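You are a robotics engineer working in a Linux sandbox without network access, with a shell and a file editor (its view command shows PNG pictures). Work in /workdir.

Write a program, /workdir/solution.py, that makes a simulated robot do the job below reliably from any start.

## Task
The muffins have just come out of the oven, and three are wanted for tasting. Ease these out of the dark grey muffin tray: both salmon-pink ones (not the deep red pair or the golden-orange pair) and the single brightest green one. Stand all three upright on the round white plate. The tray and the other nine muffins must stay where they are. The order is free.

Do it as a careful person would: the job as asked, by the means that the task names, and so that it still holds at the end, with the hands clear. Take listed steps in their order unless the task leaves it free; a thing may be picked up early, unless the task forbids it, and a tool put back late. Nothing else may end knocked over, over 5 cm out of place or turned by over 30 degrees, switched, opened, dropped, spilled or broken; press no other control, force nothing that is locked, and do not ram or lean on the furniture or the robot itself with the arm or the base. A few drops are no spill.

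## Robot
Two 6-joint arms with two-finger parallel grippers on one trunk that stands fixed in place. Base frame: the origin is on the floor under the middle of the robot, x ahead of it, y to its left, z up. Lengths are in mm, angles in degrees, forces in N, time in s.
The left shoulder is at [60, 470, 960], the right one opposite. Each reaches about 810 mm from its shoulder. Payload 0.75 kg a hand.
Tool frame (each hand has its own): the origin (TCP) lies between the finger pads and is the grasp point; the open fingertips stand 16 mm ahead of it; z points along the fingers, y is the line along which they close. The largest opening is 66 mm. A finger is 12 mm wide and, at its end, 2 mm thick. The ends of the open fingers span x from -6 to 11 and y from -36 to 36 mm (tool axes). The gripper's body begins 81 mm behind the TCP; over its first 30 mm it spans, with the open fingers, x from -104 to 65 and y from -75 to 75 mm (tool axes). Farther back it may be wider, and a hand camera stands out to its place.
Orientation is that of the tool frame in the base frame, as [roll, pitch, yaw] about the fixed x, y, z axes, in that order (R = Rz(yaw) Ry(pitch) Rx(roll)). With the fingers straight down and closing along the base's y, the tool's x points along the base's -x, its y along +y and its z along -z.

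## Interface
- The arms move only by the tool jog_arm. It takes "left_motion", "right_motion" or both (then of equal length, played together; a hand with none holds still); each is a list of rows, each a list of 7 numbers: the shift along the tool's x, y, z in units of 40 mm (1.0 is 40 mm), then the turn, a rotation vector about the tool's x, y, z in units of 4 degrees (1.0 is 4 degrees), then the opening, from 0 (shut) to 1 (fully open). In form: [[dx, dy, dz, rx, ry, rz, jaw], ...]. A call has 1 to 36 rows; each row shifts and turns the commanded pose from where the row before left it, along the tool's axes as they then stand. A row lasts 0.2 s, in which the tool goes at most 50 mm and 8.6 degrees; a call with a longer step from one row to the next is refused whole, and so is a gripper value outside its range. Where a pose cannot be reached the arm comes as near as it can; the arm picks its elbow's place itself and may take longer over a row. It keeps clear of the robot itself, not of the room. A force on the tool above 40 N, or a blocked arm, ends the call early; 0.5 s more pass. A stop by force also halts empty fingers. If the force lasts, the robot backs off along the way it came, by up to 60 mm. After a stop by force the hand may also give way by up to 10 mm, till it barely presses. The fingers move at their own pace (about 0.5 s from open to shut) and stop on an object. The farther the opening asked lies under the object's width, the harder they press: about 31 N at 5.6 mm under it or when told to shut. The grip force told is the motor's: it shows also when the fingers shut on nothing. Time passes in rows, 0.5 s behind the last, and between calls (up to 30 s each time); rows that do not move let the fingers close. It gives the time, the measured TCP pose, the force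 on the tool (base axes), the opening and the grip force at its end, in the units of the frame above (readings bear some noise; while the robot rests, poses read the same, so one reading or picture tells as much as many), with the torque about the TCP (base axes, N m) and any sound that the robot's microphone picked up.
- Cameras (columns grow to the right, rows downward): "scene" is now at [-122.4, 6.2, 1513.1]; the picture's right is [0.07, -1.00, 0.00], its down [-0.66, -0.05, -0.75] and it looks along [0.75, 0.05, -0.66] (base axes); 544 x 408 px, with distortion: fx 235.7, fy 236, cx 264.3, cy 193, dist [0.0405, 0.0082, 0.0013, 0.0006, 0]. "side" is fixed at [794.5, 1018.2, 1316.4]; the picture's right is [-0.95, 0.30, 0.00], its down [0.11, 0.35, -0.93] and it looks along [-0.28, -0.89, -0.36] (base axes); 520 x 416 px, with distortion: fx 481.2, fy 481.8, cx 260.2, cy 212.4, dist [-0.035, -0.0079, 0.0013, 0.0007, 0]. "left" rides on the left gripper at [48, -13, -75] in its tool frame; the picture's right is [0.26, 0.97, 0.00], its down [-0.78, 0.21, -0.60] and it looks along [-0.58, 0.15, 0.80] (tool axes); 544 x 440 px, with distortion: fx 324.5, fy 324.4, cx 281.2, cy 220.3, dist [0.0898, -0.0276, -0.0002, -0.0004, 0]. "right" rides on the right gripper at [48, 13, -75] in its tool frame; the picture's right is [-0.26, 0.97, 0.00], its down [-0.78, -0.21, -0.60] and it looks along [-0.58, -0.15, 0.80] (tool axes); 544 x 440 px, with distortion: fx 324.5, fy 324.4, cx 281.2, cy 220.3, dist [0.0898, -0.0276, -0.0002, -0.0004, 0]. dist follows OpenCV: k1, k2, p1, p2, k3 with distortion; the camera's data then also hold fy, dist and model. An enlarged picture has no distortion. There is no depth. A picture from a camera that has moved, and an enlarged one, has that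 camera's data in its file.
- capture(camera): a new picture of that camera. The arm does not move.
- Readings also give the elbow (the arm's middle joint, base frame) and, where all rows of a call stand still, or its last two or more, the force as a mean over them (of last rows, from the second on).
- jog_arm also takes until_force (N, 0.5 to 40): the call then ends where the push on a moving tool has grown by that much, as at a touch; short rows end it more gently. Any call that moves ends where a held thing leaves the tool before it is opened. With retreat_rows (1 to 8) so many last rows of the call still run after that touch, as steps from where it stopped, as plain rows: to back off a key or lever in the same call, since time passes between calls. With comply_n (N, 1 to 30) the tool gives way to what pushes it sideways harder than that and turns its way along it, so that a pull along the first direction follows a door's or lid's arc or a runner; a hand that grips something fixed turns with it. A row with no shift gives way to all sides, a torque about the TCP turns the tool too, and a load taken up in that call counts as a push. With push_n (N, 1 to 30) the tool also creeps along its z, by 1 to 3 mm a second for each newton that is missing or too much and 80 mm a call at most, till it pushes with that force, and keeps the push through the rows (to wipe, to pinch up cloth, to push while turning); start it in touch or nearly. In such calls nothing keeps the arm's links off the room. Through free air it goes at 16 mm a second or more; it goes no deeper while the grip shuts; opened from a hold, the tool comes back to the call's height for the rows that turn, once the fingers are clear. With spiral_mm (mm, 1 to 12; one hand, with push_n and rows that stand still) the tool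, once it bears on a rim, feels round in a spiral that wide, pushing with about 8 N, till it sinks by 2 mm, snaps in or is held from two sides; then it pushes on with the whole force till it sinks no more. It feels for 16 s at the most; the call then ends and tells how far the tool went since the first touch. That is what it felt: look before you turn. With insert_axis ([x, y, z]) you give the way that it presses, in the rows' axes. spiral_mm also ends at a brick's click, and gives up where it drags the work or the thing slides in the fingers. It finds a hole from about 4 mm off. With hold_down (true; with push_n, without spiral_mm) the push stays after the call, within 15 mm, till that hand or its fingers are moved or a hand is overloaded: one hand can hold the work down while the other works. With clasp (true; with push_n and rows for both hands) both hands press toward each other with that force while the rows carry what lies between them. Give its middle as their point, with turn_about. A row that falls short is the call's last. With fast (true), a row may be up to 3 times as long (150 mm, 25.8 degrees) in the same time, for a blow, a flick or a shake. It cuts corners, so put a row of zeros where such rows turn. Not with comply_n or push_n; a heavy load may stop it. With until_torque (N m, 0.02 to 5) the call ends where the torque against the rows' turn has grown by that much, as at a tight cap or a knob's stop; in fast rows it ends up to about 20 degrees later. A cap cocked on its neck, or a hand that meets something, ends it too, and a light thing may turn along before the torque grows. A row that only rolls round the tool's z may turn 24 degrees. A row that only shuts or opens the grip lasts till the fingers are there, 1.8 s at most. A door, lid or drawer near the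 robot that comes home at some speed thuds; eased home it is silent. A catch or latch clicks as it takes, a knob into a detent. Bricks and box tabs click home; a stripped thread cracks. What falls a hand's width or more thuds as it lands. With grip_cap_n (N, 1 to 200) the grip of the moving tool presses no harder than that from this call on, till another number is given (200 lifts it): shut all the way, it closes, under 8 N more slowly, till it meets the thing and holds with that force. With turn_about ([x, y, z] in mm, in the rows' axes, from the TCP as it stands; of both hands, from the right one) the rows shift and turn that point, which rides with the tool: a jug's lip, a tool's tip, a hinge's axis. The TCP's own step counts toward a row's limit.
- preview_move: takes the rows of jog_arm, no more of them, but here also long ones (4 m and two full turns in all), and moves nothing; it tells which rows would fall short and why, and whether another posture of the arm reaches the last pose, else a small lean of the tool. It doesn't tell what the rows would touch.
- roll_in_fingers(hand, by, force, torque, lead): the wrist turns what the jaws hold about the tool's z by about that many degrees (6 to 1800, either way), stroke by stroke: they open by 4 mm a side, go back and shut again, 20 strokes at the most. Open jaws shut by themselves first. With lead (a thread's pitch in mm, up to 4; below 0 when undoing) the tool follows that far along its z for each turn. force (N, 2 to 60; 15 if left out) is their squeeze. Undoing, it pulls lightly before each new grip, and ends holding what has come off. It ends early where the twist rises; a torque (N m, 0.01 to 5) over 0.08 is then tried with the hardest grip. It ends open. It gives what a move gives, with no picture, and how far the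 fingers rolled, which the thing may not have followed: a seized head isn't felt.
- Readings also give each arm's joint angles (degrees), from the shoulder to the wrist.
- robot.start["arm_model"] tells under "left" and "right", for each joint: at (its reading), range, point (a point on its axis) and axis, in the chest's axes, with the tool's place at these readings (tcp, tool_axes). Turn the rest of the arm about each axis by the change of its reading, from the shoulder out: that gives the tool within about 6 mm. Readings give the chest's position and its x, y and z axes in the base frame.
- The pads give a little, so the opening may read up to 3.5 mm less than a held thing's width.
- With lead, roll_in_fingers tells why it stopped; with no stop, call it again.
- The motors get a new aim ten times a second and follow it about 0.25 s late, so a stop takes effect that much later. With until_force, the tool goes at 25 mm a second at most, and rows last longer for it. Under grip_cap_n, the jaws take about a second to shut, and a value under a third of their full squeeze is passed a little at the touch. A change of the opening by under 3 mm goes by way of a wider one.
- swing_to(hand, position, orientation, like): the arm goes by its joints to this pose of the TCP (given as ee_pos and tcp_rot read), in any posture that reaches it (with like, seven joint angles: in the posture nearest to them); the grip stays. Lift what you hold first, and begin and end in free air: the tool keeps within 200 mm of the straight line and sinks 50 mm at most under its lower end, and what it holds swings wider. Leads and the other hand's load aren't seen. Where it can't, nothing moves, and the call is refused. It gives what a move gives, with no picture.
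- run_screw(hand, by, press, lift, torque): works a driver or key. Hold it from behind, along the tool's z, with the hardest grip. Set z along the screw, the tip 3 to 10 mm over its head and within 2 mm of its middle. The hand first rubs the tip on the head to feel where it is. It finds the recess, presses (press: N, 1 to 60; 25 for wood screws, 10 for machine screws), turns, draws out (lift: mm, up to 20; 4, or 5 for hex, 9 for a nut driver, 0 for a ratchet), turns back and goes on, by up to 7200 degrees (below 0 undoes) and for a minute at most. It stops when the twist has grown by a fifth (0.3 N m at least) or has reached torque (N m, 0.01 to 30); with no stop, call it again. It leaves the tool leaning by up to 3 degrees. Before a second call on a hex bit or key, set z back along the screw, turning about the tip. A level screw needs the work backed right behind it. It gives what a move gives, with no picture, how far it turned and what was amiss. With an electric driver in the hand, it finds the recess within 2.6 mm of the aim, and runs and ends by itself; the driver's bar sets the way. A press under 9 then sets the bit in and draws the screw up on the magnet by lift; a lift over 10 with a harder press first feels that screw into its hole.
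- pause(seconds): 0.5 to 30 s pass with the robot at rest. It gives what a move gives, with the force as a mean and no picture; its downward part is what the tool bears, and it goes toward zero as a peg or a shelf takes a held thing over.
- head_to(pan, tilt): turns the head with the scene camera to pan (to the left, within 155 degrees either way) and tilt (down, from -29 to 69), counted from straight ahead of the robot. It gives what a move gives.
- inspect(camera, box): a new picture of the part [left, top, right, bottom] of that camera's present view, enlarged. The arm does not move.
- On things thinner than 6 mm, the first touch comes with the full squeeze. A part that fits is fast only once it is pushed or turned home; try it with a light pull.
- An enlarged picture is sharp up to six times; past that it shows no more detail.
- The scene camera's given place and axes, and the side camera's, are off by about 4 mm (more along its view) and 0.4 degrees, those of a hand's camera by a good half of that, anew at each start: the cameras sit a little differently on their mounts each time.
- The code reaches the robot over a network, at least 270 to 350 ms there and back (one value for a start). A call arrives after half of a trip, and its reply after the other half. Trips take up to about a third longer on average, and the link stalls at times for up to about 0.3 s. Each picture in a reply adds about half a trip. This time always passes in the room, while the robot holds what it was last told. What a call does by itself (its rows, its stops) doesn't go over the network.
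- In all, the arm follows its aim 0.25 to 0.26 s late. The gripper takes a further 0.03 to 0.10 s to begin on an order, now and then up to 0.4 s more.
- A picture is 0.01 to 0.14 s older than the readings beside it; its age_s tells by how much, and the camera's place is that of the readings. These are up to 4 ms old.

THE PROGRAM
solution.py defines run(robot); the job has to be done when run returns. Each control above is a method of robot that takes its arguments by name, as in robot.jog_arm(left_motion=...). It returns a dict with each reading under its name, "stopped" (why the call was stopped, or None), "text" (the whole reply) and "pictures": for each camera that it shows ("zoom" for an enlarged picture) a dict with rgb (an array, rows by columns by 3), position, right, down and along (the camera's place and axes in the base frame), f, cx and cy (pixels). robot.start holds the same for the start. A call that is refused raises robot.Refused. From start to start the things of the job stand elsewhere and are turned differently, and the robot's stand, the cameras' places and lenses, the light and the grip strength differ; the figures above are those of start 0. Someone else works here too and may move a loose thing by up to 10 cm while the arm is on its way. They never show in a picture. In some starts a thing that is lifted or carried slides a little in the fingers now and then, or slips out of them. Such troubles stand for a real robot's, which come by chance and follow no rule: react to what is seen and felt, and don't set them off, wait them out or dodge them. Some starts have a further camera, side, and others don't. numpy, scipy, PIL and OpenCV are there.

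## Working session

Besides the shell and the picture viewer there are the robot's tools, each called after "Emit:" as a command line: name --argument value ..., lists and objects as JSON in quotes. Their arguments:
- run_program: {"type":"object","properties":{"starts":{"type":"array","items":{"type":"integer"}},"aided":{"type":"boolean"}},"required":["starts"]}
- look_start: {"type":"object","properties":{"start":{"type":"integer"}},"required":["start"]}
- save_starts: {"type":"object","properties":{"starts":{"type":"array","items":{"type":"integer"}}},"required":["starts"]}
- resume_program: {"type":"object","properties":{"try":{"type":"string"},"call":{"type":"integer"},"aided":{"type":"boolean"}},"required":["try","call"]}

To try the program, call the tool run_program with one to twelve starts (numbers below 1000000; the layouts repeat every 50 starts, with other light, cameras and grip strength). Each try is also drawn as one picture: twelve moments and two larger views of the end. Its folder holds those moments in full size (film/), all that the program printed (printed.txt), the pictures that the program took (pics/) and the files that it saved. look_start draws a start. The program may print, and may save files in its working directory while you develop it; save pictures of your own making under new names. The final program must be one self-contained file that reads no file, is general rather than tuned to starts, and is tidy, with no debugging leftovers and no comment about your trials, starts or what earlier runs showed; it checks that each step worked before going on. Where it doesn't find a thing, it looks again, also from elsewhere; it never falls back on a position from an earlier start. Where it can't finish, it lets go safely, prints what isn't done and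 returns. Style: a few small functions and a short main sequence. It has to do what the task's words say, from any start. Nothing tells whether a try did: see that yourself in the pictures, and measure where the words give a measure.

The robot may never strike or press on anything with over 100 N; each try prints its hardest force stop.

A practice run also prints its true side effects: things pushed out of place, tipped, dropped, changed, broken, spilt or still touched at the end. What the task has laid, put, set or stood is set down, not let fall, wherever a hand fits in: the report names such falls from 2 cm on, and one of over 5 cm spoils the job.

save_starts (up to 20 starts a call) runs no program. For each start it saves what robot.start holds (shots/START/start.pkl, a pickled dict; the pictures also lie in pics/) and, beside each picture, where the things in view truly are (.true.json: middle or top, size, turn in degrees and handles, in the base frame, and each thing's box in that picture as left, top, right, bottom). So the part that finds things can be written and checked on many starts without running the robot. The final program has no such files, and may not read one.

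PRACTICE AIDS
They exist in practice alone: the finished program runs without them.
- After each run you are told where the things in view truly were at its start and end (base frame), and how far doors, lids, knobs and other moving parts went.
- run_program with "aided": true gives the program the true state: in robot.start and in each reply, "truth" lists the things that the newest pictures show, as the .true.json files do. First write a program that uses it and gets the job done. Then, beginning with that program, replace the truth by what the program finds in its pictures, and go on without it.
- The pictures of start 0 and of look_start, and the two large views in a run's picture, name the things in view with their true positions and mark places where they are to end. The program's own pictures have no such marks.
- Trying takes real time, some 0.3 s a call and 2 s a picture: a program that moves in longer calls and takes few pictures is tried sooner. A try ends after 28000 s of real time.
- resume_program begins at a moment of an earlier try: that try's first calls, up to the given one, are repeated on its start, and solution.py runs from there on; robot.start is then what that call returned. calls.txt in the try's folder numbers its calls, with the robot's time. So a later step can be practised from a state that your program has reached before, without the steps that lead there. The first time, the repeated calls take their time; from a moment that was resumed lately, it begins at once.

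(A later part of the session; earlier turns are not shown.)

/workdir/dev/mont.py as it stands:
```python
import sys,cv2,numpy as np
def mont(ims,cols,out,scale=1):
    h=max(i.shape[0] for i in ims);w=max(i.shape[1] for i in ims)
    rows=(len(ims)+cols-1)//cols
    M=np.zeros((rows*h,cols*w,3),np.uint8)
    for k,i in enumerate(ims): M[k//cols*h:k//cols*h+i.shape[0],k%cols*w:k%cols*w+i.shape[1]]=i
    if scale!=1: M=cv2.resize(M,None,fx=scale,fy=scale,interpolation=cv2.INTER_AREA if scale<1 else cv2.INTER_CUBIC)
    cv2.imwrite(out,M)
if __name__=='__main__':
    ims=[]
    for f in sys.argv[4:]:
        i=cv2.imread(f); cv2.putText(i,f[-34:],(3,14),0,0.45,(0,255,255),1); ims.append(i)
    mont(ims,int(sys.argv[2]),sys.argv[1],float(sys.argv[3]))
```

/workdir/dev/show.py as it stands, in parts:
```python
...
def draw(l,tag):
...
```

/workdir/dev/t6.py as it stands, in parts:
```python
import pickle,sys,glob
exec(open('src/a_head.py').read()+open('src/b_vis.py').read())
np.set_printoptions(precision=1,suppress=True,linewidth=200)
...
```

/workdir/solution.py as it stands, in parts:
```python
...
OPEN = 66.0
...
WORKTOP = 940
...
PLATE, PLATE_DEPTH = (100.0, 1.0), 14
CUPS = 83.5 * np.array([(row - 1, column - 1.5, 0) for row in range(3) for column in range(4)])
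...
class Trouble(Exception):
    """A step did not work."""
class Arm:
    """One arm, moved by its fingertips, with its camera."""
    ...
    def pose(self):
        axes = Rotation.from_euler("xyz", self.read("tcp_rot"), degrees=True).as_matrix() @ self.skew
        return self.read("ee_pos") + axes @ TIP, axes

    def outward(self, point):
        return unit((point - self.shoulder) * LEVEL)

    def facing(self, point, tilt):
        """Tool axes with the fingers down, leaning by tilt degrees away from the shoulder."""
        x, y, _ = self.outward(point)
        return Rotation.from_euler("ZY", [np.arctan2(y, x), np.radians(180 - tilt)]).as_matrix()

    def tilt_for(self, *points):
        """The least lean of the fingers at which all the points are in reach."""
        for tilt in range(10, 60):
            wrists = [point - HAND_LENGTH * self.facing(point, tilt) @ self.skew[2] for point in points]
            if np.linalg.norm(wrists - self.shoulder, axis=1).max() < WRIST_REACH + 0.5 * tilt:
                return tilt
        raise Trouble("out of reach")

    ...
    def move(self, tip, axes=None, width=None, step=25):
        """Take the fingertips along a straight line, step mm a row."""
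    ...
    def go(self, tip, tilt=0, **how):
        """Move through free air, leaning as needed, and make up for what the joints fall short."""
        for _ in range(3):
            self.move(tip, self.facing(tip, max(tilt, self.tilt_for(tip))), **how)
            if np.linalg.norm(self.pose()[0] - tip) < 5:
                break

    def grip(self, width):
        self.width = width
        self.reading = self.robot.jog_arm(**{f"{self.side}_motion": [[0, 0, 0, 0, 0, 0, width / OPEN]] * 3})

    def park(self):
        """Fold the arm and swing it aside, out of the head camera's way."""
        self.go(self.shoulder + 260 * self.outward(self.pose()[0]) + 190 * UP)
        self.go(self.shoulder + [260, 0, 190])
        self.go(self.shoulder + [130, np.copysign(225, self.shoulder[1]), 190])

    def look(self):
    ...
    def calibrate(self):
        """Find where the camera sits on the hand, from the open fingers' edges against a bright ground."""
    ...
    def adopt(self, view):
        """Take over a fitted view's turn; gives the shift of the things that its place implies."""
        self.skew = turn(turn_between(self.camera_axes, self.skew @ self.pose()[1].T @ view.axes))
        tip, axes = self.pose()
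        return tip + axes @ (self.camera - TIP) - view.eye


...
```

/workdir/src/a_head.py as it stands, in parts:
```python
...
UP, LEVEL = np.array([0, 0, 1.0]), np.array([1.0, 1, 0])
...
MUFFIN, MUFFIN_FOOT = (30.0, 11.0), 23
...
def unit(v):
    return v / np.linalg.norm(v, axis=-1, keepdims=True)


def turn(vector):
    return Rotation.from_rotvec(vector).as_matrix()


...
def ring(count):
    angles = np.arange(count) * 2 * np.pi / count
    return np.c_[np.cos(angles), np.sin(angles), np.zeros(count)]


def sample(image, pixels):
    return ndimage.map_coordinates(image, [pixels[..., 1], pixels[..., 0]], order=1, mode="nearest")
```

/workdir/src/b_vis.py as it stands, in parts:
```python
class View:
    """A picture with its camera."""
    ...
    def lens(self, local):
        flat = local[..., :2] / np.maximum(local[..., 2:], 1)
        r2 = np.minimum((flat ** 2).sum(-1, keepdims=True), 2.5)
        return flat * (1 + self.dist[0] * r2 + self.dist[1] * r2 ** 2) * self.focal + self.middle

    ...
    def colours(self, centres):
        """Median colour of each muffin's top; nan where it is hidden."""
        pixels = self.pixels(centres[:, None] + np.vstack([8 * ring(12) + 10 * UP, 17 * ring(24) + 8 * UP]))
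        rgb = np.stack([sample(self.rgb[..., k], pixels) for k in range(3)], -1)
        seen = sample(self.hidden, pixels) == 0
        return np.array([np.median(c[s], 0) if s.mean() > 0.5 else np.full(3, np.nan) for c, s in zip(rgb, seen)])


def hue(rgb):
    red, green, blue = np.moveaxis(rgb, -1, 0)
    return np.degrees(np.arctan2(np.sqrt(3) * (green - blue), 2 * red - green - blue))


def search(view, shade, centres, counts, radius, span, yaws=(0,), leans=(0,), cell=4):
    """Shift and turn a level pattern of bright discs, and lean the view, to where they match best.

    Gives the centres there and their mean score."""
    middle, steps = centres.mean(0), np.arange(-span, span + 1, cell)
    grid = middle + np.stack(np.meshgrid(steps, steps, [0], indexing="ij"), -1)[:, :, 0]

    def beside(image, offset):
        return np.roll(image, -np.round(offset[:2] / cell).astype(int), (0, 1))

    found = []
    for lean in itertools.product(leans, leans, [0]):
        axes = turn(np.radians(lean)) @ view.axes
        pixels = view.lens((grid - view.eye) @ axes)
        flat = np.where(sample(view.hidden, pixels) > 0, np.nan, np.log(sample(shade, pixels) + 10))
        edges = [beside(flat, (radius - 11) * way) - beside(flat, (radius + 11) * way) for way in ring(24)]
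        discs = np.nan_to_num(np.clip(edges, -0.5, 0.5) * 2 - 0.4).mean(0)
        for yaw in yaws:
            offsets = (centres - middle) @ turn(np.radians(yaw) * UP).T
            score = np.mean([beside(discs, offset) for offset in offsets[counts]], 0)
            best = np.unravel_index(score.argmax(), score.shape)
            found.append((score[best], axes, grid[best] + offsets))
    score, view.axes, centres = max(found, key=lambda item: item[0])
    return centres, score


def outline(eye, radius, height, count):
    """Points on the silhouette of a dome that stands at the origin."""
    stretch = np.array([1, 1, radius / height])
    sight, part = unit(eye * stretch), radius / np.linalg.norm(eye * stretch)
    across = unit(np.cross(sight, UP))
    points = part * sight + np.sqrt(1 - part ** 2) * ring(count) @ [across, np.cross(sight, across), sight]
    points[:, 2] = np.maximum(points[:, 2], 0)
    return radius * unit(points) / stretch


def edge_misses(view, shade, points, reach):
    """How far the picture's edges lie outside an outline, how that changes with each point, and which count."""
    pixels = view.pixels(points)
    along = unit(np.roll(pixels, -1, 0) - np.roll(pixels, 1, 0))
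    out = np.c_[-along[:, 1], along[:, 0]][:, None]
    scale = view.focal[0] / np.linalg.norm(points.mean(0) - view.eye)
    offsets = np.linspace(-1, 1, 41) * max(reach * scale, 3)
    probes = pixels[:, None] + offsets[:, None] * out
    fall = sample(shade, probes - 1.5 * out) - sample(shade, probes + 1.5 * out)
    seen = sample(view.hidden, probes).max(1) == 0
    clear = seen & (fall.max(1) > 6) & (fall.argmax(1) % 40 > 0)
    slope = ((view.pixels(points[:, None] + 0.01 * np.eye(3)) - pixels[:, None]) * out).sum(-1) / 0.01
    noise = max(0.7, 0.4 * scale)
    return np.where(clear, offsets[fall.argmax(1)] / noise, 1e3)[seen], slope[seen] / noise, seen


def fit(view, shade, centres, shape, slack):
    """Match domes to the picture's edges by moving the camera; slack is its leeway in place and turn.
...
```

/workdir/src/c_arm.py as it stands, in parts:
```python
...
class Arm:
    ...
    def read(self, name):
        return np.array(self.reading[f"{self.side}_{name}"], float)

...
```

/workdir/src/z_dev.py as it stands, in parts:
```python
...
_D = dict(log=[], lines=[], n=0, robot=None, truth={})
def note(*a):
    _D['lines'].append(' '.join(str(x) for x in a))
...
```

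View /workdir/dev/m1.png

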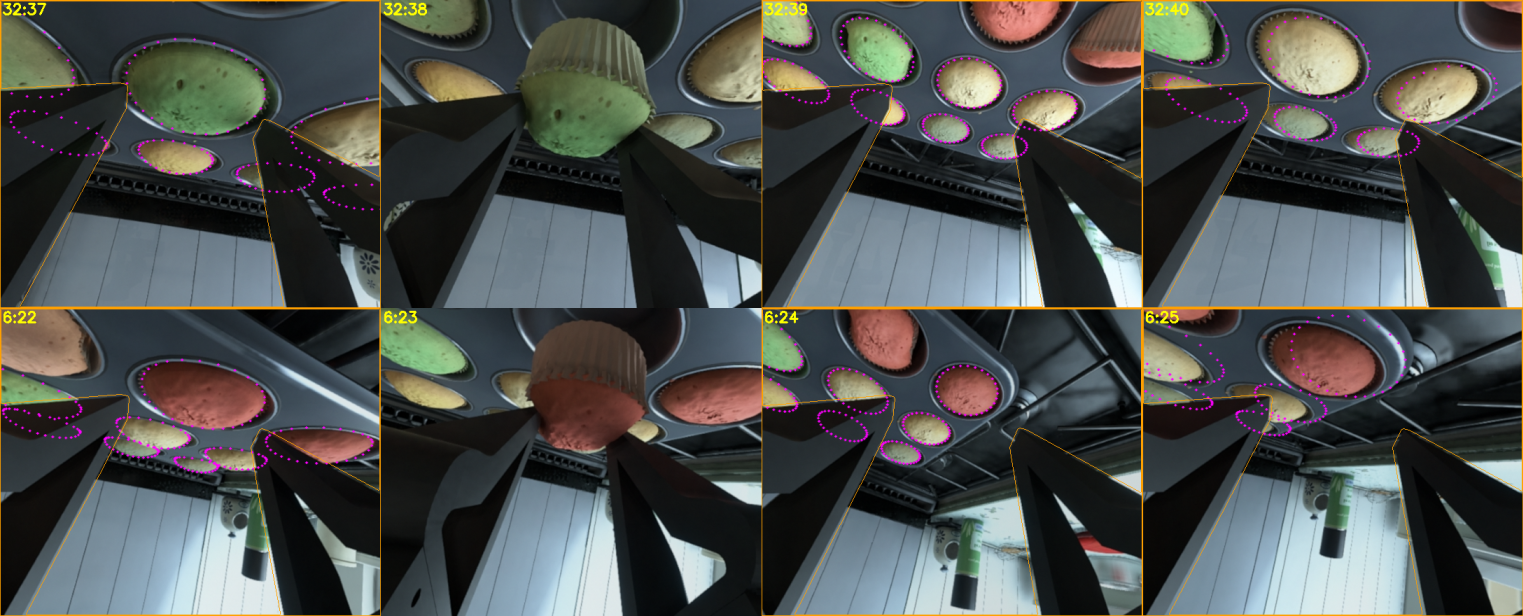

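```bash
cd /workdir && cp -r src src_v1 && python3 - <<'E'
import re
s=open('src/b_vis.py').read()
a=s.index('def search('); b=s.index('def outline(')
s=s[:a]+'''def contrast(view, shade, inner, outer):
    """How much brighter the inner pixels are than the outer ones; nil where either is hidden."""
    ratio = np.log((sample(shade, inner) + 10) / (sample(shade, outer) + 10))
    return (np.clip(ratio, -0.5, 0.5) * 2 - 0.4) * (sample(view.hidden, inner) + sample(view.hidden, outer) == 0)


def search(view, shade, centres, radius, yaws, cell=4):
    """Shift and turn a level pattern of bright discs to where it matches best; gives the centres there."""
    grid = centres.mean(0) + square(1100, cell)
    pixels = view.pixels(grid)
    flat = np.where(sample(view.hidden, pixels) > 0, np.nan, np.log(sample(shade, pixels) + 10))

    def beside(image, offset):
        return np.roll(image, -np.round(offset[:2] / cell).astype(int), (0, 1))

    edges = [beside(flat, (radius - 11) * way) - beside(flat, (radius + 11) * way) for way in ring(24)]
    discs, found = np.nan_to_num(np.clip(edges, -0.5, 0.5) * 2 - 0.4).mean(0), []
    for yaw in yaws:
        offsets = (centres - centres.mean(0)) @ turn(np.radians(yaw) * UP).T
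        score = np.mean([beside(discs, offset) for offset in offsets], 0)
        found.append((score.max(), grid.reshape(-1, 3)[score.argmax()] + offsets))
    return max(found, key=lambda item: item[0])


'''+s[b:]
a=s.index('def edge_misses(')
s=s[:a]+'''def align(view, shade, centres, shape, pivot, stray, angles=(0,)):
    """Slide the camera, and swing it about the pivot, to where the domes stand out best."""
    rims = np.array([outline(view.eye - centre, *shape, 24) for centre in centres])
    inner, outer = ((centres[:, None] + rims + gap * unit(rims)).reshape(-1, 3) for gap in (-5, 5))
    shifts, found = square(stray, 4).reshape(-1, 3), []
    for swing in turn(np.radians(list(itertools.product(angles, repeat=3)))):
        eyes, axes = pivot + swing @ (view.eye - pivot) + shifts, swing @ view.axes
        score = contrast(view, shade, *(view.lens((points - eyes[:, None]) @ axes) for points in (inner, outer))).sum(1)
        found.append((score.max(), eyes[score.argmax()], axes))
    _, view.eye, view.axes = max(found, key=lambda item: item[0])


'''+s[a:]
open('src/b_vis.py','w').write(s)
s=open('src/a_head.py').read()
s=s.replace('def sample(','''def square(span, cell):
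    steps = np.arange(-span, span + 1, cell)
    return np.stack(np.meshgrid(steps, steps, [0], indexing="ij"), -1)[:, :, 0]


def sample(''')
open('src/a_head.py','w').write(s)
E
cat > dev/t7.py <<'E'
import pickle,sys,glob,time
from multiprocessing import Pool
exec(open('src/a_head.py').read()+open('src/b_vis.py').read())
np.set_printoptions(precision=1,suppress=True,linewidth=200)
def one(d):
    rng=np.random.default_rng(0)
    log=pickle.load(open(d+'/log.pkl','rb')); o=[]; n=0; T=0
    for i,l in enumerate(log):
        if 'wide' in l:
            f=l['fit']; k=l['full'][:l['index']].sum(); C=f['centres']; wide=l['wide']
            for rep in range(3 if wide else 1):
                v=View(l['pic']); v.hidden=f['hidden'].astype(np.float32)
                R=turn(np.radians(unit(rng.normal(size=3))*(7 if wide else 1.5)))
                v.eye=C[k]+R@(f['eye']-C[k])+rng.uniform(-1,1,3)*([28,28,18] if wide else [8,12,4]); v.axes=R@f['axes']
                t=time.time()
                align(v,v.cake,C,MUFFIN,C[k],*((40,(-4,0,4)) if wide else (20,)))
                T=max(T,time.time()-t)
                _,_,own,good=fit(v,v.cake,C,MUFFIN,[20,20,20,.1,.1,.1] if wide else [5,5,3,.02,.02,.02]); n+=1
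                tipc=(l['pose'][0]-l['eye'])@l['axes']
                e=(v.eye+v.axes@tipc-own[k]*LEVEL)-(f['eye']+f['axes']@tipc-f['own'][k]*LEVEL)
                if np.linalg.norm(e)>(3 if wide else 1.5): o.append(f"   {i} {wide} {e} {np.concatenate(good).mean():.2f} {good[k].sum()}")
    return d,n,round(T,1),o
for d,n,T,o in Pool(8).map(one,sorted(glob.glob('runs/01[23]_*'))): print(d,n,T); print('\n'.join(o))
E
nproc; time python3 dev/t7.py 2>&1 | grep -v '^$'
```

```text
2
runs/012_start0 10 3.7
runs/012_start13 24 3.8
runs/012_start15 25 3.7
   4 True [-2.2  4.5 -1.4] 0.86 22
   34 True [ 0.8  0.6 -4.2] 0.92 41
runs/012_start23 17 3.7
   4 True [ 0.9  3.9 -2.3] 0.82 17
runs/012_start3 24 3.8
runs/012_start7 24 3.8
runs/013_start13 24 3.8
   20 False [-2.9 -0.2  2.4] 0.84 35
runs/013_start3 24 3.6
runs/013_start32 43 3.8
   22 False [ 2.   0.9 -0.9] 0.66 27
   40 False [-4.3  3.6  3. ] 0.74 35
runs/013_start6 25 3.7
   11 False [-1.6 -0.4  0.8] 0.71 35
   20 False [-4.  -4.2  3.7] 0.74 30
   21 False [-5.1 -4.   3.2] 0.63 30
   24 True [  9.6   6.  -17.1] 0.55 12
   25 False [-11.7   4.4  -0.5] 0.80 33
runs/013_start7 3 2.8
   4 True [-1.5 -4.3  7.9] 0.81 0
   4 True [ 1.8  0.3 -4.7] 0.65 2
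   4 True [-1.6 -4.3  7.9] 0.81 0
runs/013_start9 51 2.8
   37 False [ 1.5  0.2 -0.9] 0.67 30
   45 False [-6.5  1.   7. ] 0.74 30
real	1m12.745s
user	2m8.804s
sys	0m9.347s
```

```bash
cd /workdir && cat > dev/t8.py <<'E'
import pickle,sys
sys.path.insert(0,'dev')
from show import *
ims=[];ims2=[]
for d,i in (('013_start13',20),('013_start6',20),('013_start6',21),('013_start9',45)):
    l=pickle.load(open(f'runs/{d}/log.pkl','rb'))[i]; ims.append(draw(l,'old'))
    f=l['fit']; k=l['full'][:l['index']].sum(); C=f['centres']
    v=View(l['pic']); v.hidden=f['hidden'].astype(np.float32); v.eye,v.axes=l['eye'],l['axes']
    align(v,v.cake,C,MUFFIN,C[k],20); print(v.eye-l['eye'])
    _,_,own,good=fit(v,v.cake,C,MUFFIN,[5,5,3,.02,.02,.02]); print(v.eye-l['eye'],f['eye']-l['eye'],np.concatenate(good).mean())
    f.update(eye=v.eye,axes=v.axes,own=own); ims2.append(draw(l,'new'))
mont(ims+ims2,4,'dev/m1.png',0.75)
E
python3 dev/t8.py
```

```text
[ -4. -20.   0.]
[-2.9803389  -5.49016187  2.7028538 ] [-0.12636914 -5.53855095 -0.2961192 ] 0.8464285714285714
[-16.   8.   0.]
[ 0.23820055  3.3723589  -3.17654839] [ 2.43114251 10.52055943 -7.66610851] 0.7470817120622568
[-4.  4.  0.]
[-0.67140327 -4.83917206  3.68694774] [ 4.40931914  0.11772383 -1.14312726] 0.6464646464646465
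[-8.  8.  0.]
[-4.36401027 11.94982686  1.36233827] [ 0.14961407 12.89464265 -9.30502759] 0.7685185185185185
```

View /workdir/dev/m1.png

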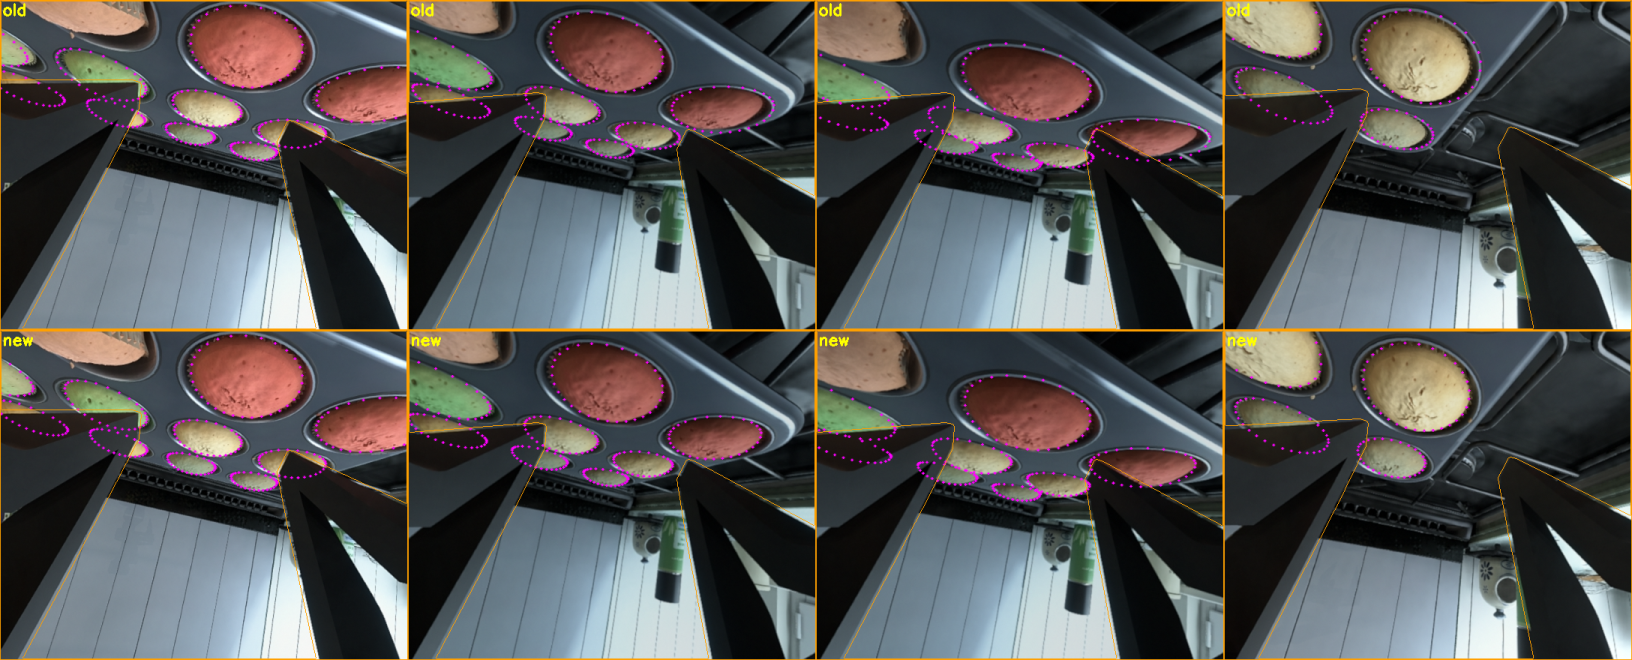

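```bash
cd /workdir && cat > dev/t9.py <<'E'
import pickle,sys,glob,time
from multiprocessing import Pool
exec(open('src/a_head.py').read()+open('src/b_vis.py').read())
np.set_printoptions(precision=1,suppress=True,linewidth=200)
def al(view, shade, centres, shape, stray, gap, off, clip):
    rims = np.array([outline(view.eye - centre, *shape, 24) for centre in centres])
    inner, outer = ((centres[:, None] + rims + g * unit(rims)).reshape(-1, 3) for g in (-gap, gap))
    eyes=view.eye+square(stray, 3).reshape(-1, 3)
    i,o=(view.lens((points - eyes[:, None]) @ view.axes) for points in (inner, outer))
    ratio = np.clip(np.log((sample(shade, i) + 10) / (sample(shade, o) + 10)),-clip,clip)/clip
    seen=sample(view.hidden, i) + sample(view.hidden, o) == 0
    score=((ratio-off)*seen).sum(1) if off>0 else (ratio*seen).sum(1)/(seen.sum(1)-off)
    return eyes[score.argmax()]
P=[(5,.4,.5),(3,.4,.5),(3,-5,.5),(2,-5,.5),(3,-5,1),(4,-5,1),(3,-5,1.5),(5,-5,1.5)]
def one(d):
    log=pickle.load(open(d+'/log.pkl','rb')); o=[]
    for i,l in enumerate(log):
        if 'wide' in l:
            f=l['fit']; C=f['centres']
            v=View(l['pic']); v.hidden=f['hidden'].astype(np.float32); v.eye,v.axes=f['eye'],f['axes']
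            o.append([np.linalg.norm(al(v,v.cake,C,MUFFIN,39 if l['wide'] else 21,*p)-v.eye) for p in P])
    return o
E=np.vstack(Pool(2).map(one,sorted(glob.glob('runs/012_*')+['runs/013_start13','runs/013_start3'])))
for p,e in zip(P,E.T): print(p,np.percentile(e,[50,90,97,100]))
E
time python3 dev/t9.py
```

```text
(5, 0.4, 0.5) [3.  4.2 4.2 4.2]
(3, 0.4, 0.5) [0.  3.  3.  4.2]
(3, -5, 0.5) [0.  3.  3.  4.2]
(2, -5, 0.5) [0. 0. 0. 0.]
(3, -5, 1) [0.  0.  0.  4.2]
(4, -5, 1) [0.  3.  3.  4.2]
(3, -5, 1.5) [0.  0.  0.  4.2]
(5, -5, 1.5) [3.  3.  3.  4.2]
real	0m11.731s
user	0m21.190s
sys	0m1.024s
```

```bash
cd /workdir && python3 - <<'E'
s=open('src/b_vis.py').read()
a=s.index('def contrast('); b=s.index('def search(')
s=s[:a]+s[b:]
a=s.index('def align('); b=s.index('def edge_misses(')
s=s[:a]+'''def align(view, shade, centres, shape, pivot, stray, angles=(0,)):
    """Slide the camera, and swing it about the pivot, to where the domes near that stand out best."""
    rims = np.array([outline(view.eye - centre, *shape, 16) for centre in centres])
    probes = np.array([centres[:, None] + rims + gap * unit(rims) for gap in (-4, 4)]).reshape(2, 1, -1, 3)
    weights, found = 1 / (1 + ((probes[0] - pivot) ** 2).sum(-1) / 70 ** 2), []
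    for swing in turn(np.radians(list(itertools.product(angles, repeat=3)))):
        eyes, axes = pivot + swing @ (view.eye - pivot) + square(stray, 4).reshape(-1, 1, 3), swing @ view.axes
        pixels = view.lens((probes - eyes) @ axes)
        inner, outer = np.log(sample(shade, pixels) + 10)
        seen = weights * (sample(view.hidden, pixels).max(0) == 0)
        score = (np.clip(inner - outer, -1, 1) * seen).sum(1) / (seen.sum(1) + 0.2 * weights.sum())
        found.append((score.max(), eyes[score.argmax(), 0], axes))
    _, view.eye, view.axes = max(found, key=lambda item: item[0])


'''+s[b:]
open('src/b_vis.py','w').write(s)
E
sed -i 's/Pool(8)/Pool(2)/' dev/t7.py; time python3 dev/t7.py 2>&1 | grep -v '^$' | tr '\n' ';' | sed 's/runs/\n/g'; echo; sed 's/(40,(-4,0,4))/(40,)/' dev/t7.py > dev/t7b.py;  python3 dev/t7b.py 2>&1 | grep -v '^$\|False' | tr '\n' ';' | sed 's/runs/\n/g'
```

```text
/012_start0 10 0.5;
/012_start13 24 0.6;
/012_start15 25 0.5;
/012_start23 17 0.6;
/012_start3 24 0.6;
/012_start7 24 0.5;
/013_start13 24 0.7;   20 False [-2.9 -0.2  2.4] 0.84 35;
/013_start3 24 0.6;
/013_start32 43 0.6;   22 False [ 1.8  0.9 -0.9] 0.65 27;   27 False [-1.6 -1.7  1. ] 0.62 27;   40 False [-4.3  3.6  3. ] 0.74 35;
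/013_start6 25 0.5;   20 False [-3.9 -4.2  3.7] 0.74 29;   21 False [-5.2 -4.2  3.3] 0.63 31;   25 False [-11.8   4.2  -0.4] 0.79 33;
/013_start7 3 0.6;   4 True [-1.5 -4.3  7.9] 0.81 0;   4 True [-1.5 -4.3  7.9] 0.81 0;   4 True [-1.6 -4.3  7.9] 0.81 0;
/013_start9 51 0.6;   45 False [-6.5  0.9  7.1] 0.75 31;

/012_start0 10 0.0;   4 True [-0.4 -3.4  4.4] 0.54 39;
/012_start13 24 0.0;
/012_start15 25 0.0;
/012_start23 17 0.0;
/012_start3 24 0.0;
/012_start7 24 0.0;
/013_start13 24 0.0;   14 True [ 4.7  2.9 -8.6] 0.51 30;   24 True [ 23.6   6.5 -25.2] 0.47 0;
/013_start3 24 0.0;   14 True [ 2.8 11.4 -1.8] 0.39 28;   19 True [-1.8  0.1  4.2] 0.63 40;
/013_start32 43 0.0;   14 True [ 5.9 15.9  3.7] 0.30 18;   19 True [-3.8  5.2  5. ] 0.52 36;   39 True [-3.9  1.4  4.3] 0.68 42;
/013_start6 25 0.0;   4 True [ 1.3  0.2 -4.7] 0.90 40;   14 True [ 6.3 25.2 12.1] 0.25 15;   19 True [-12.8  13.3   7. ] 0.36 28;
/013_start7 3 0.0;   4 True [-1.4 -4.2  7.7] 0.81 0;   4 True [ 13.1   4.3 -19.1] 0.43 7;   4 True [-1.5 -4.3  7.9] 0.81 0;
/013_start9 51 0.0;   14 True [ 4.5  0.6 -8.9] 0.74 38;   19 True [-8.1 10.3  5.3] 0.40 28;   24 True [ 11.8   4.8 -18.4] 0.51 11;   29 True [ 1.6 -0.6 -2.6] 0.78 40;   44 True [-1.6  2.4  1.4] 0.75 39;
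real	0m46.692s
user	1m28.395s
sys	0m3.143s
```

```bash
cd /workdir && for r in 7 13 15 3; do grep -B1 'plate good' runs/012_start$r/notes.txt | grep capture | tr '\n' ' '; echo; done; python3 dev/show.py 4 0.75 012_start7:20,32,44,-1 012_start13:20,32,44,-1 012_start15:21,33,45,-1
```

```text
  [8] capture left    [20] capture left    [32] capture left    [44] capture left  
  [8] capture left    [20] capture left    [32] capture left    [44] capture left  
  [8] capture left    [21] capture left    [33] capture left    [45] capture left  
  [8] capture left    [20] capture left    [32] capture left  
```

View /workdir/dev/m1.png

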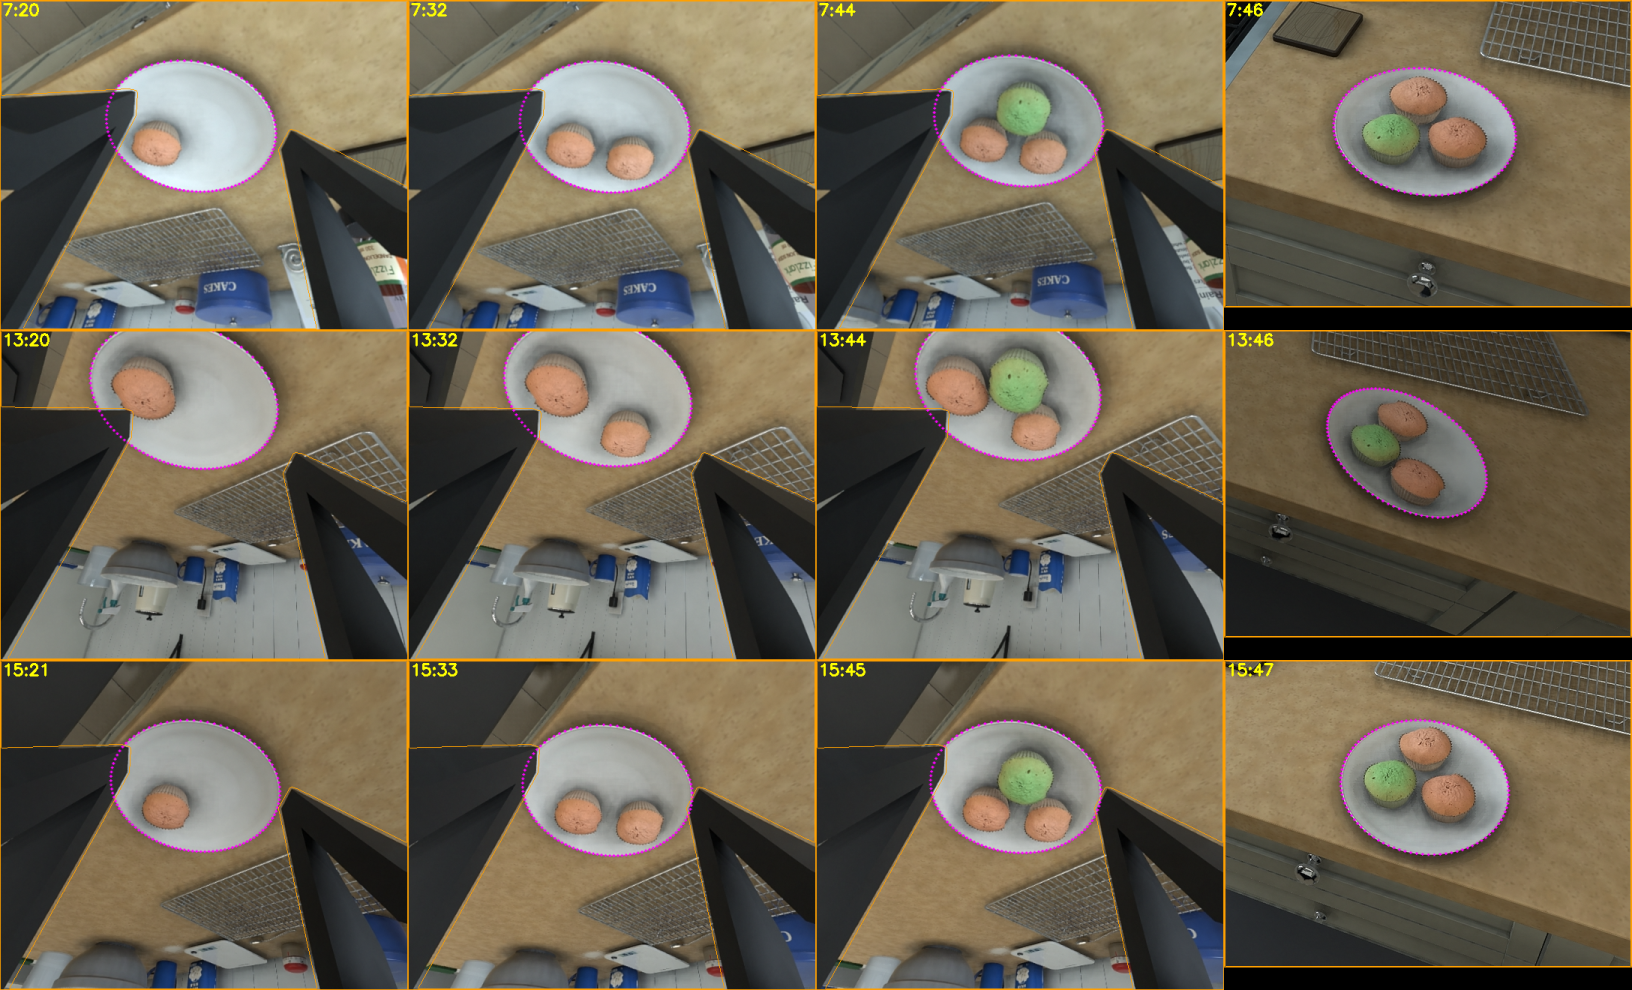

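```bash
cd /workdir && cat > src/d_job.py <<'E'
SPOTS = [(16, -38), (16, 38), (-40, 0)]
HEAD_POSES = [(20, 38), (45, 38), (-10, 45), (-40, 38), (20, 55)]


def head_views(robot):
    for pan, tilt in HEAD_POSES:
        robot.head_to(pan=pan, tilt=tilt)
        yield View(robot.capture(camera="scene")["pictures"]["scene"])


def close_up(robot, view, centre, radius):
    pixels = view.pixels(centre + radius * ring(16))
    box = np.clip([pixels.min(0), pixels.max(0)], 0, view.white.shape[::-1])
    return View(robot.inspect(camera="scene", box=box.ravel().astype(int).tolist())["pictures"]["zoom"])


def find_from_head(robot, shade, pattern, shape, yaws=(0,), rise=20):
    for view in head_views(robot):
        score, centres = search(view, getattr(view, shade), pattern, shape[0], yaws)
        note('head score', round(score, 2))
        if score > 0.15:
            view = close_up(robot, view, centres.mean(0), 220)
            eye = view.eye
            _, swing, _, good = fit(view, getattr(view, shade), centres, shape, [20, 20, rise, 1e-4, 1e-4, 0.1])
            note('head good', round(np.concatenate(good).mean(), 2))
            if np.concatenate(good).mean() > 0.45:
                return (centres - view.eye) @ swing + eye, view.colours(centres)
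    raise Trouble("the tray or the plate is not to be seen")


class Tray:
    def __init__(self, robot):
        self.robot, self.full = robot, np.ones(len(CUPS), bool)
        self.cups, self.colours = find_from_head(robot, "cake", CUPS + [600, 0, WORKTOP], MUFFIN, range(-90, 90, 3))

    def wanted(self, plate):
        pinks = sorted(np.argsort(hue(self.colours))[2:4], key=lambda i: np.linalg.norm(self.cups[i] - plate))
        return [*pinks, np.argmax(self.colours[:, 1] - self.colours[:, ::2].max(1))]

    def corner(self, plate):
        return self.cups[np.linalg.norm(self.cups - plate, axis=1).argmin()]

    def sight(self, arm, index, wide=False):
        view, cups = arm.look(), self.cups
        e0 = view.eye
        align(view, view.cake, cups[self.full], MUFFIN, cups[index], *((40, (-4, 0, 4)) if wide else (20,)))
        _, _, own, good = fit(view, view.cake, cups[self.full], MUFFIN, [20, 20, 20, 0.1, 0.1, 0.1] if wide else [5, 5, 3, 0.02, 0.02, 0.02])
        mine = self.full[:index].sum()
        _D['log'][-1].update(colours=view.colours(cups), ref=self.colours, full=self.full.copy(), index=index, wide=wide)
        if np.concatenate(good).mean() < 0.45 or good[mine].sum() < 10:
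            raise Trouble("the hand camera lost the muffin")
        self.cups = cups + arm.adopt(view)
        note('tray', self.cups[index], own[mine], 'good', good[mine].sum(), round(np.concatenate(good).mean(), 2), 'shift', view.eye - e0,
             'off', (arm.pose()[0] - self.cups[index]) @ arm.facing(cups[index], 0) * [-1, 1, -1])
        return self.cups[index] + own[mine] * LEVEL, view.colours(cups)[index]


class Plate:
    def __init__(self, robot):
        self.robot = robot
        self.seen = self.place = find_from_head(robot, "white", np.array([[600, 0, WORKTOP + 20.0]]), PLATE)[0][0]

    def has_moved(self):
        seen = find_from_head(self.robot, "white", self.seen[None], PLATE, rise=0.01)[0][0]
        shift, self.seen = seen - self.seen, seen
        self.place = self.place + shift
        note('plate moved', shift)
        return np.linalg.norm(shift) > 4

    def hover(self, arm, offset, tilt):
        for _ in range(4):
            arm.go(self.place + offset, tilt)
            if not self.has_moved():
                return
        raise Trouble("the plate does not stay put")

    def sight(self, arm):
        view = arm.look()
        e0 = view.eye
        align(view, view.white, self.place[None], PLATE, self.place, 60, (-4, 0, 4))
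        good = fit(view, view.white, self.place[None], PLATE, [20, 20, 20, 0.02, 0.02, 0.001])[3]
        note('plate good', good[0].sum(), len(good[0]), view.eye - e0)
        if good[0].sum() < 35:
            raise Trouble("the hand camera does not find the plate")
        return view

    def measure(self, arm):
        out = arm.outward(self.place)
        self.hover(arm, 65 * UP - 80 * out, arm.tilt_for(self.place))
        c0 = arm.camera
        arm.calibrate()
        note('cam', arm.camera - c0)
        self.place = self.place + arm.adopt(self.sight(arm))
        note('plate', self.place)
        return [a * out + b * np.cross(UP, out) for a, b in SPOTS]


def holding(arm, colour):
    view, (tip, axes) = arm.look(), arm.pose()
    pixels = view.pixels(tip - 6 * axes[:, 2] + np.vstack([5 * ring(12), 11 * ring(24)]))
    hues = sample(hue(view.rgb), pixels) - hue(colour)
    _D['log'][-1].update(holding=colour)
    note('holding', np.percentile(hues, [10, 50, 90]), (abs(hues) < 10).mean())
    return (abs(hues) < 6 + 0.25 * hue(colour)).mean() > 0.5


def look_at_tray(arm, tray, index, tilt):
    arm.go(tray.cups[index] - 70 * arm.outward(tray.cups[index]) + 100 * UP, tilt)
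    return tray.sight(arm, index, wide=True)


def pick(arm, tray, index, tilt):
    muffin, colour = look_at_tray(arm, tray, index, tilt)
    out = arm.outward(muffin)
    tilt = max(tilt, arm.tilt_for(muffin + 10 * UP + 5 * out))
    note('PICK', index, 'tilt', tilt)
    axes, steep = arm.facing(muffin, tilt), np.interp(tilt, (15, 40), (0, 1))
    for height in (55, 28, 16):
        arm.move(muffin + height * UP - 0.6 * (height - 5) * out, axes, 60, step=10)
        muffin = tray.sight(arm, index)[0]
    for width in (60, 56.5, 53):
        arm.move(muffin + 10 * UP - 3 * out, axes, width, step=5)
        muffin = tray.sight(arm, index)[0]
        arm.move(muffin - 3 * UP + (6 * steep - 1) * out, axes, step=3)
        note('   depth', (arm.pose()[0] - muffin) @ arm.facing(muffin, 0) * [-1, 1, -1])
        if arm.pose()[0][2] < muffin[2] + 3.5 + 2.5 * steep:
            break
    arm.move(muffin - 11 * UP + 8 * steep * out, axes, width - 5, step=3)
    note('   depth', (arm.pose()[0] - muffin) @ arm.facing(muffin, 0) * [-1, 1, -1])
    arm.grip(45 - 6 * steep)
    note('   hold', (arm.pose()[0] - muffin) @ arm.facing(muffin, 0) * [-1, 1, -1])
    arm.move(muffin + 30 * UP + 6 * steep * out, axes, step=6)
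    arm.go(muffin + 55 * UP - 10 * out, tilt, step=10)
    if not holding(arm, colour):
        raise Trouble("the muffin did not come out")
    tray.full[index] = False
    return colour, tilt


def set_down(arm, plate, spot, colour, tilt):
    out = arm.outward(plate.place)
    plate.hover(arm, spot + 45 * UP - 20 * out, tilt)
    if not holding(arm, colour):
        raise Trouble("the muffin slipped out")
    tilt = max(tilt, arm.tilt_for(plate.place + spot))
    note('PLACE tilt', tilt)
    arm.go(plate.place + spot + 17 * UP - 5 * out, tilt, step=10)
    arm.go(plate.place + spot + 2 * UP, tilt, step=4)
    arm.grip(OPEN)
    arm.go(plate.place + spot + 45 * UP - 15 * out, tilt, step=8)
    arm.go(plate.place - 140 * out + 140 * UP)
    plate.sight(arm)
    _D['log'][-1].update(placed=colour, spot=spot)


def main(robot):
    arm, other = Arm(robot, "left"), Arm(robot, "right")
    other.park()
    arm.park()
    tray, plate = Tray(robot), Plate(robot)
    wanted = tray.wanted(plate.place)
    look_at_tray(arm, tray, wanted[0], 0)
    for index, spot in zip(wanted, plate.measure(arm)):
        corner = tray.corner(plate.place)
        arm.go(corner - 70 * arm.outward(corner) + 110 * UP)
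        colour, tilt = pick(arm, tray, index, min(arm.tilt_for(plate.place + spot) - 20, 22))
        arm.go(tray.corner(plate.place) + 60 * UP - 10 * arm.outward(corner), tilt)
        set_down(arm, plate, spot, colour, tilt)
    arm.park()
    plate.has_moved()


E
python3 - <<'E'
s=open('/workdir/src/b_vis.py').read()
s=s.replace('''def align(view, shade, centres, shape, pivot, stray, angles=(0,)):''','''def align(view, shade, centres, shape, pivot, stray, leans=(0,), yaws=(0,)):''').replace("itertools.product(angles, repeat=3)","itertools.product(leans, leans, yaws)").replace("*shape, 16) for centre in centres","*shape, int(shape[0] / 2)) for centre in centres")
open('/workdir/src/b_vis.py','w').write(s)
s=open('/workdir/src/d_job.py').read()
s=s.replace("*((40, (-4, 0, 4)) if","*((40, (-4, 0, 4), (-4, 0, 4)) if")
open('/workdir/src/d_job.py','w').write(s)
E
cat src/[a-d]_*.py src/z_dev.py > solution.py; python3 -c "import solution"
```

```text
(no output)
```

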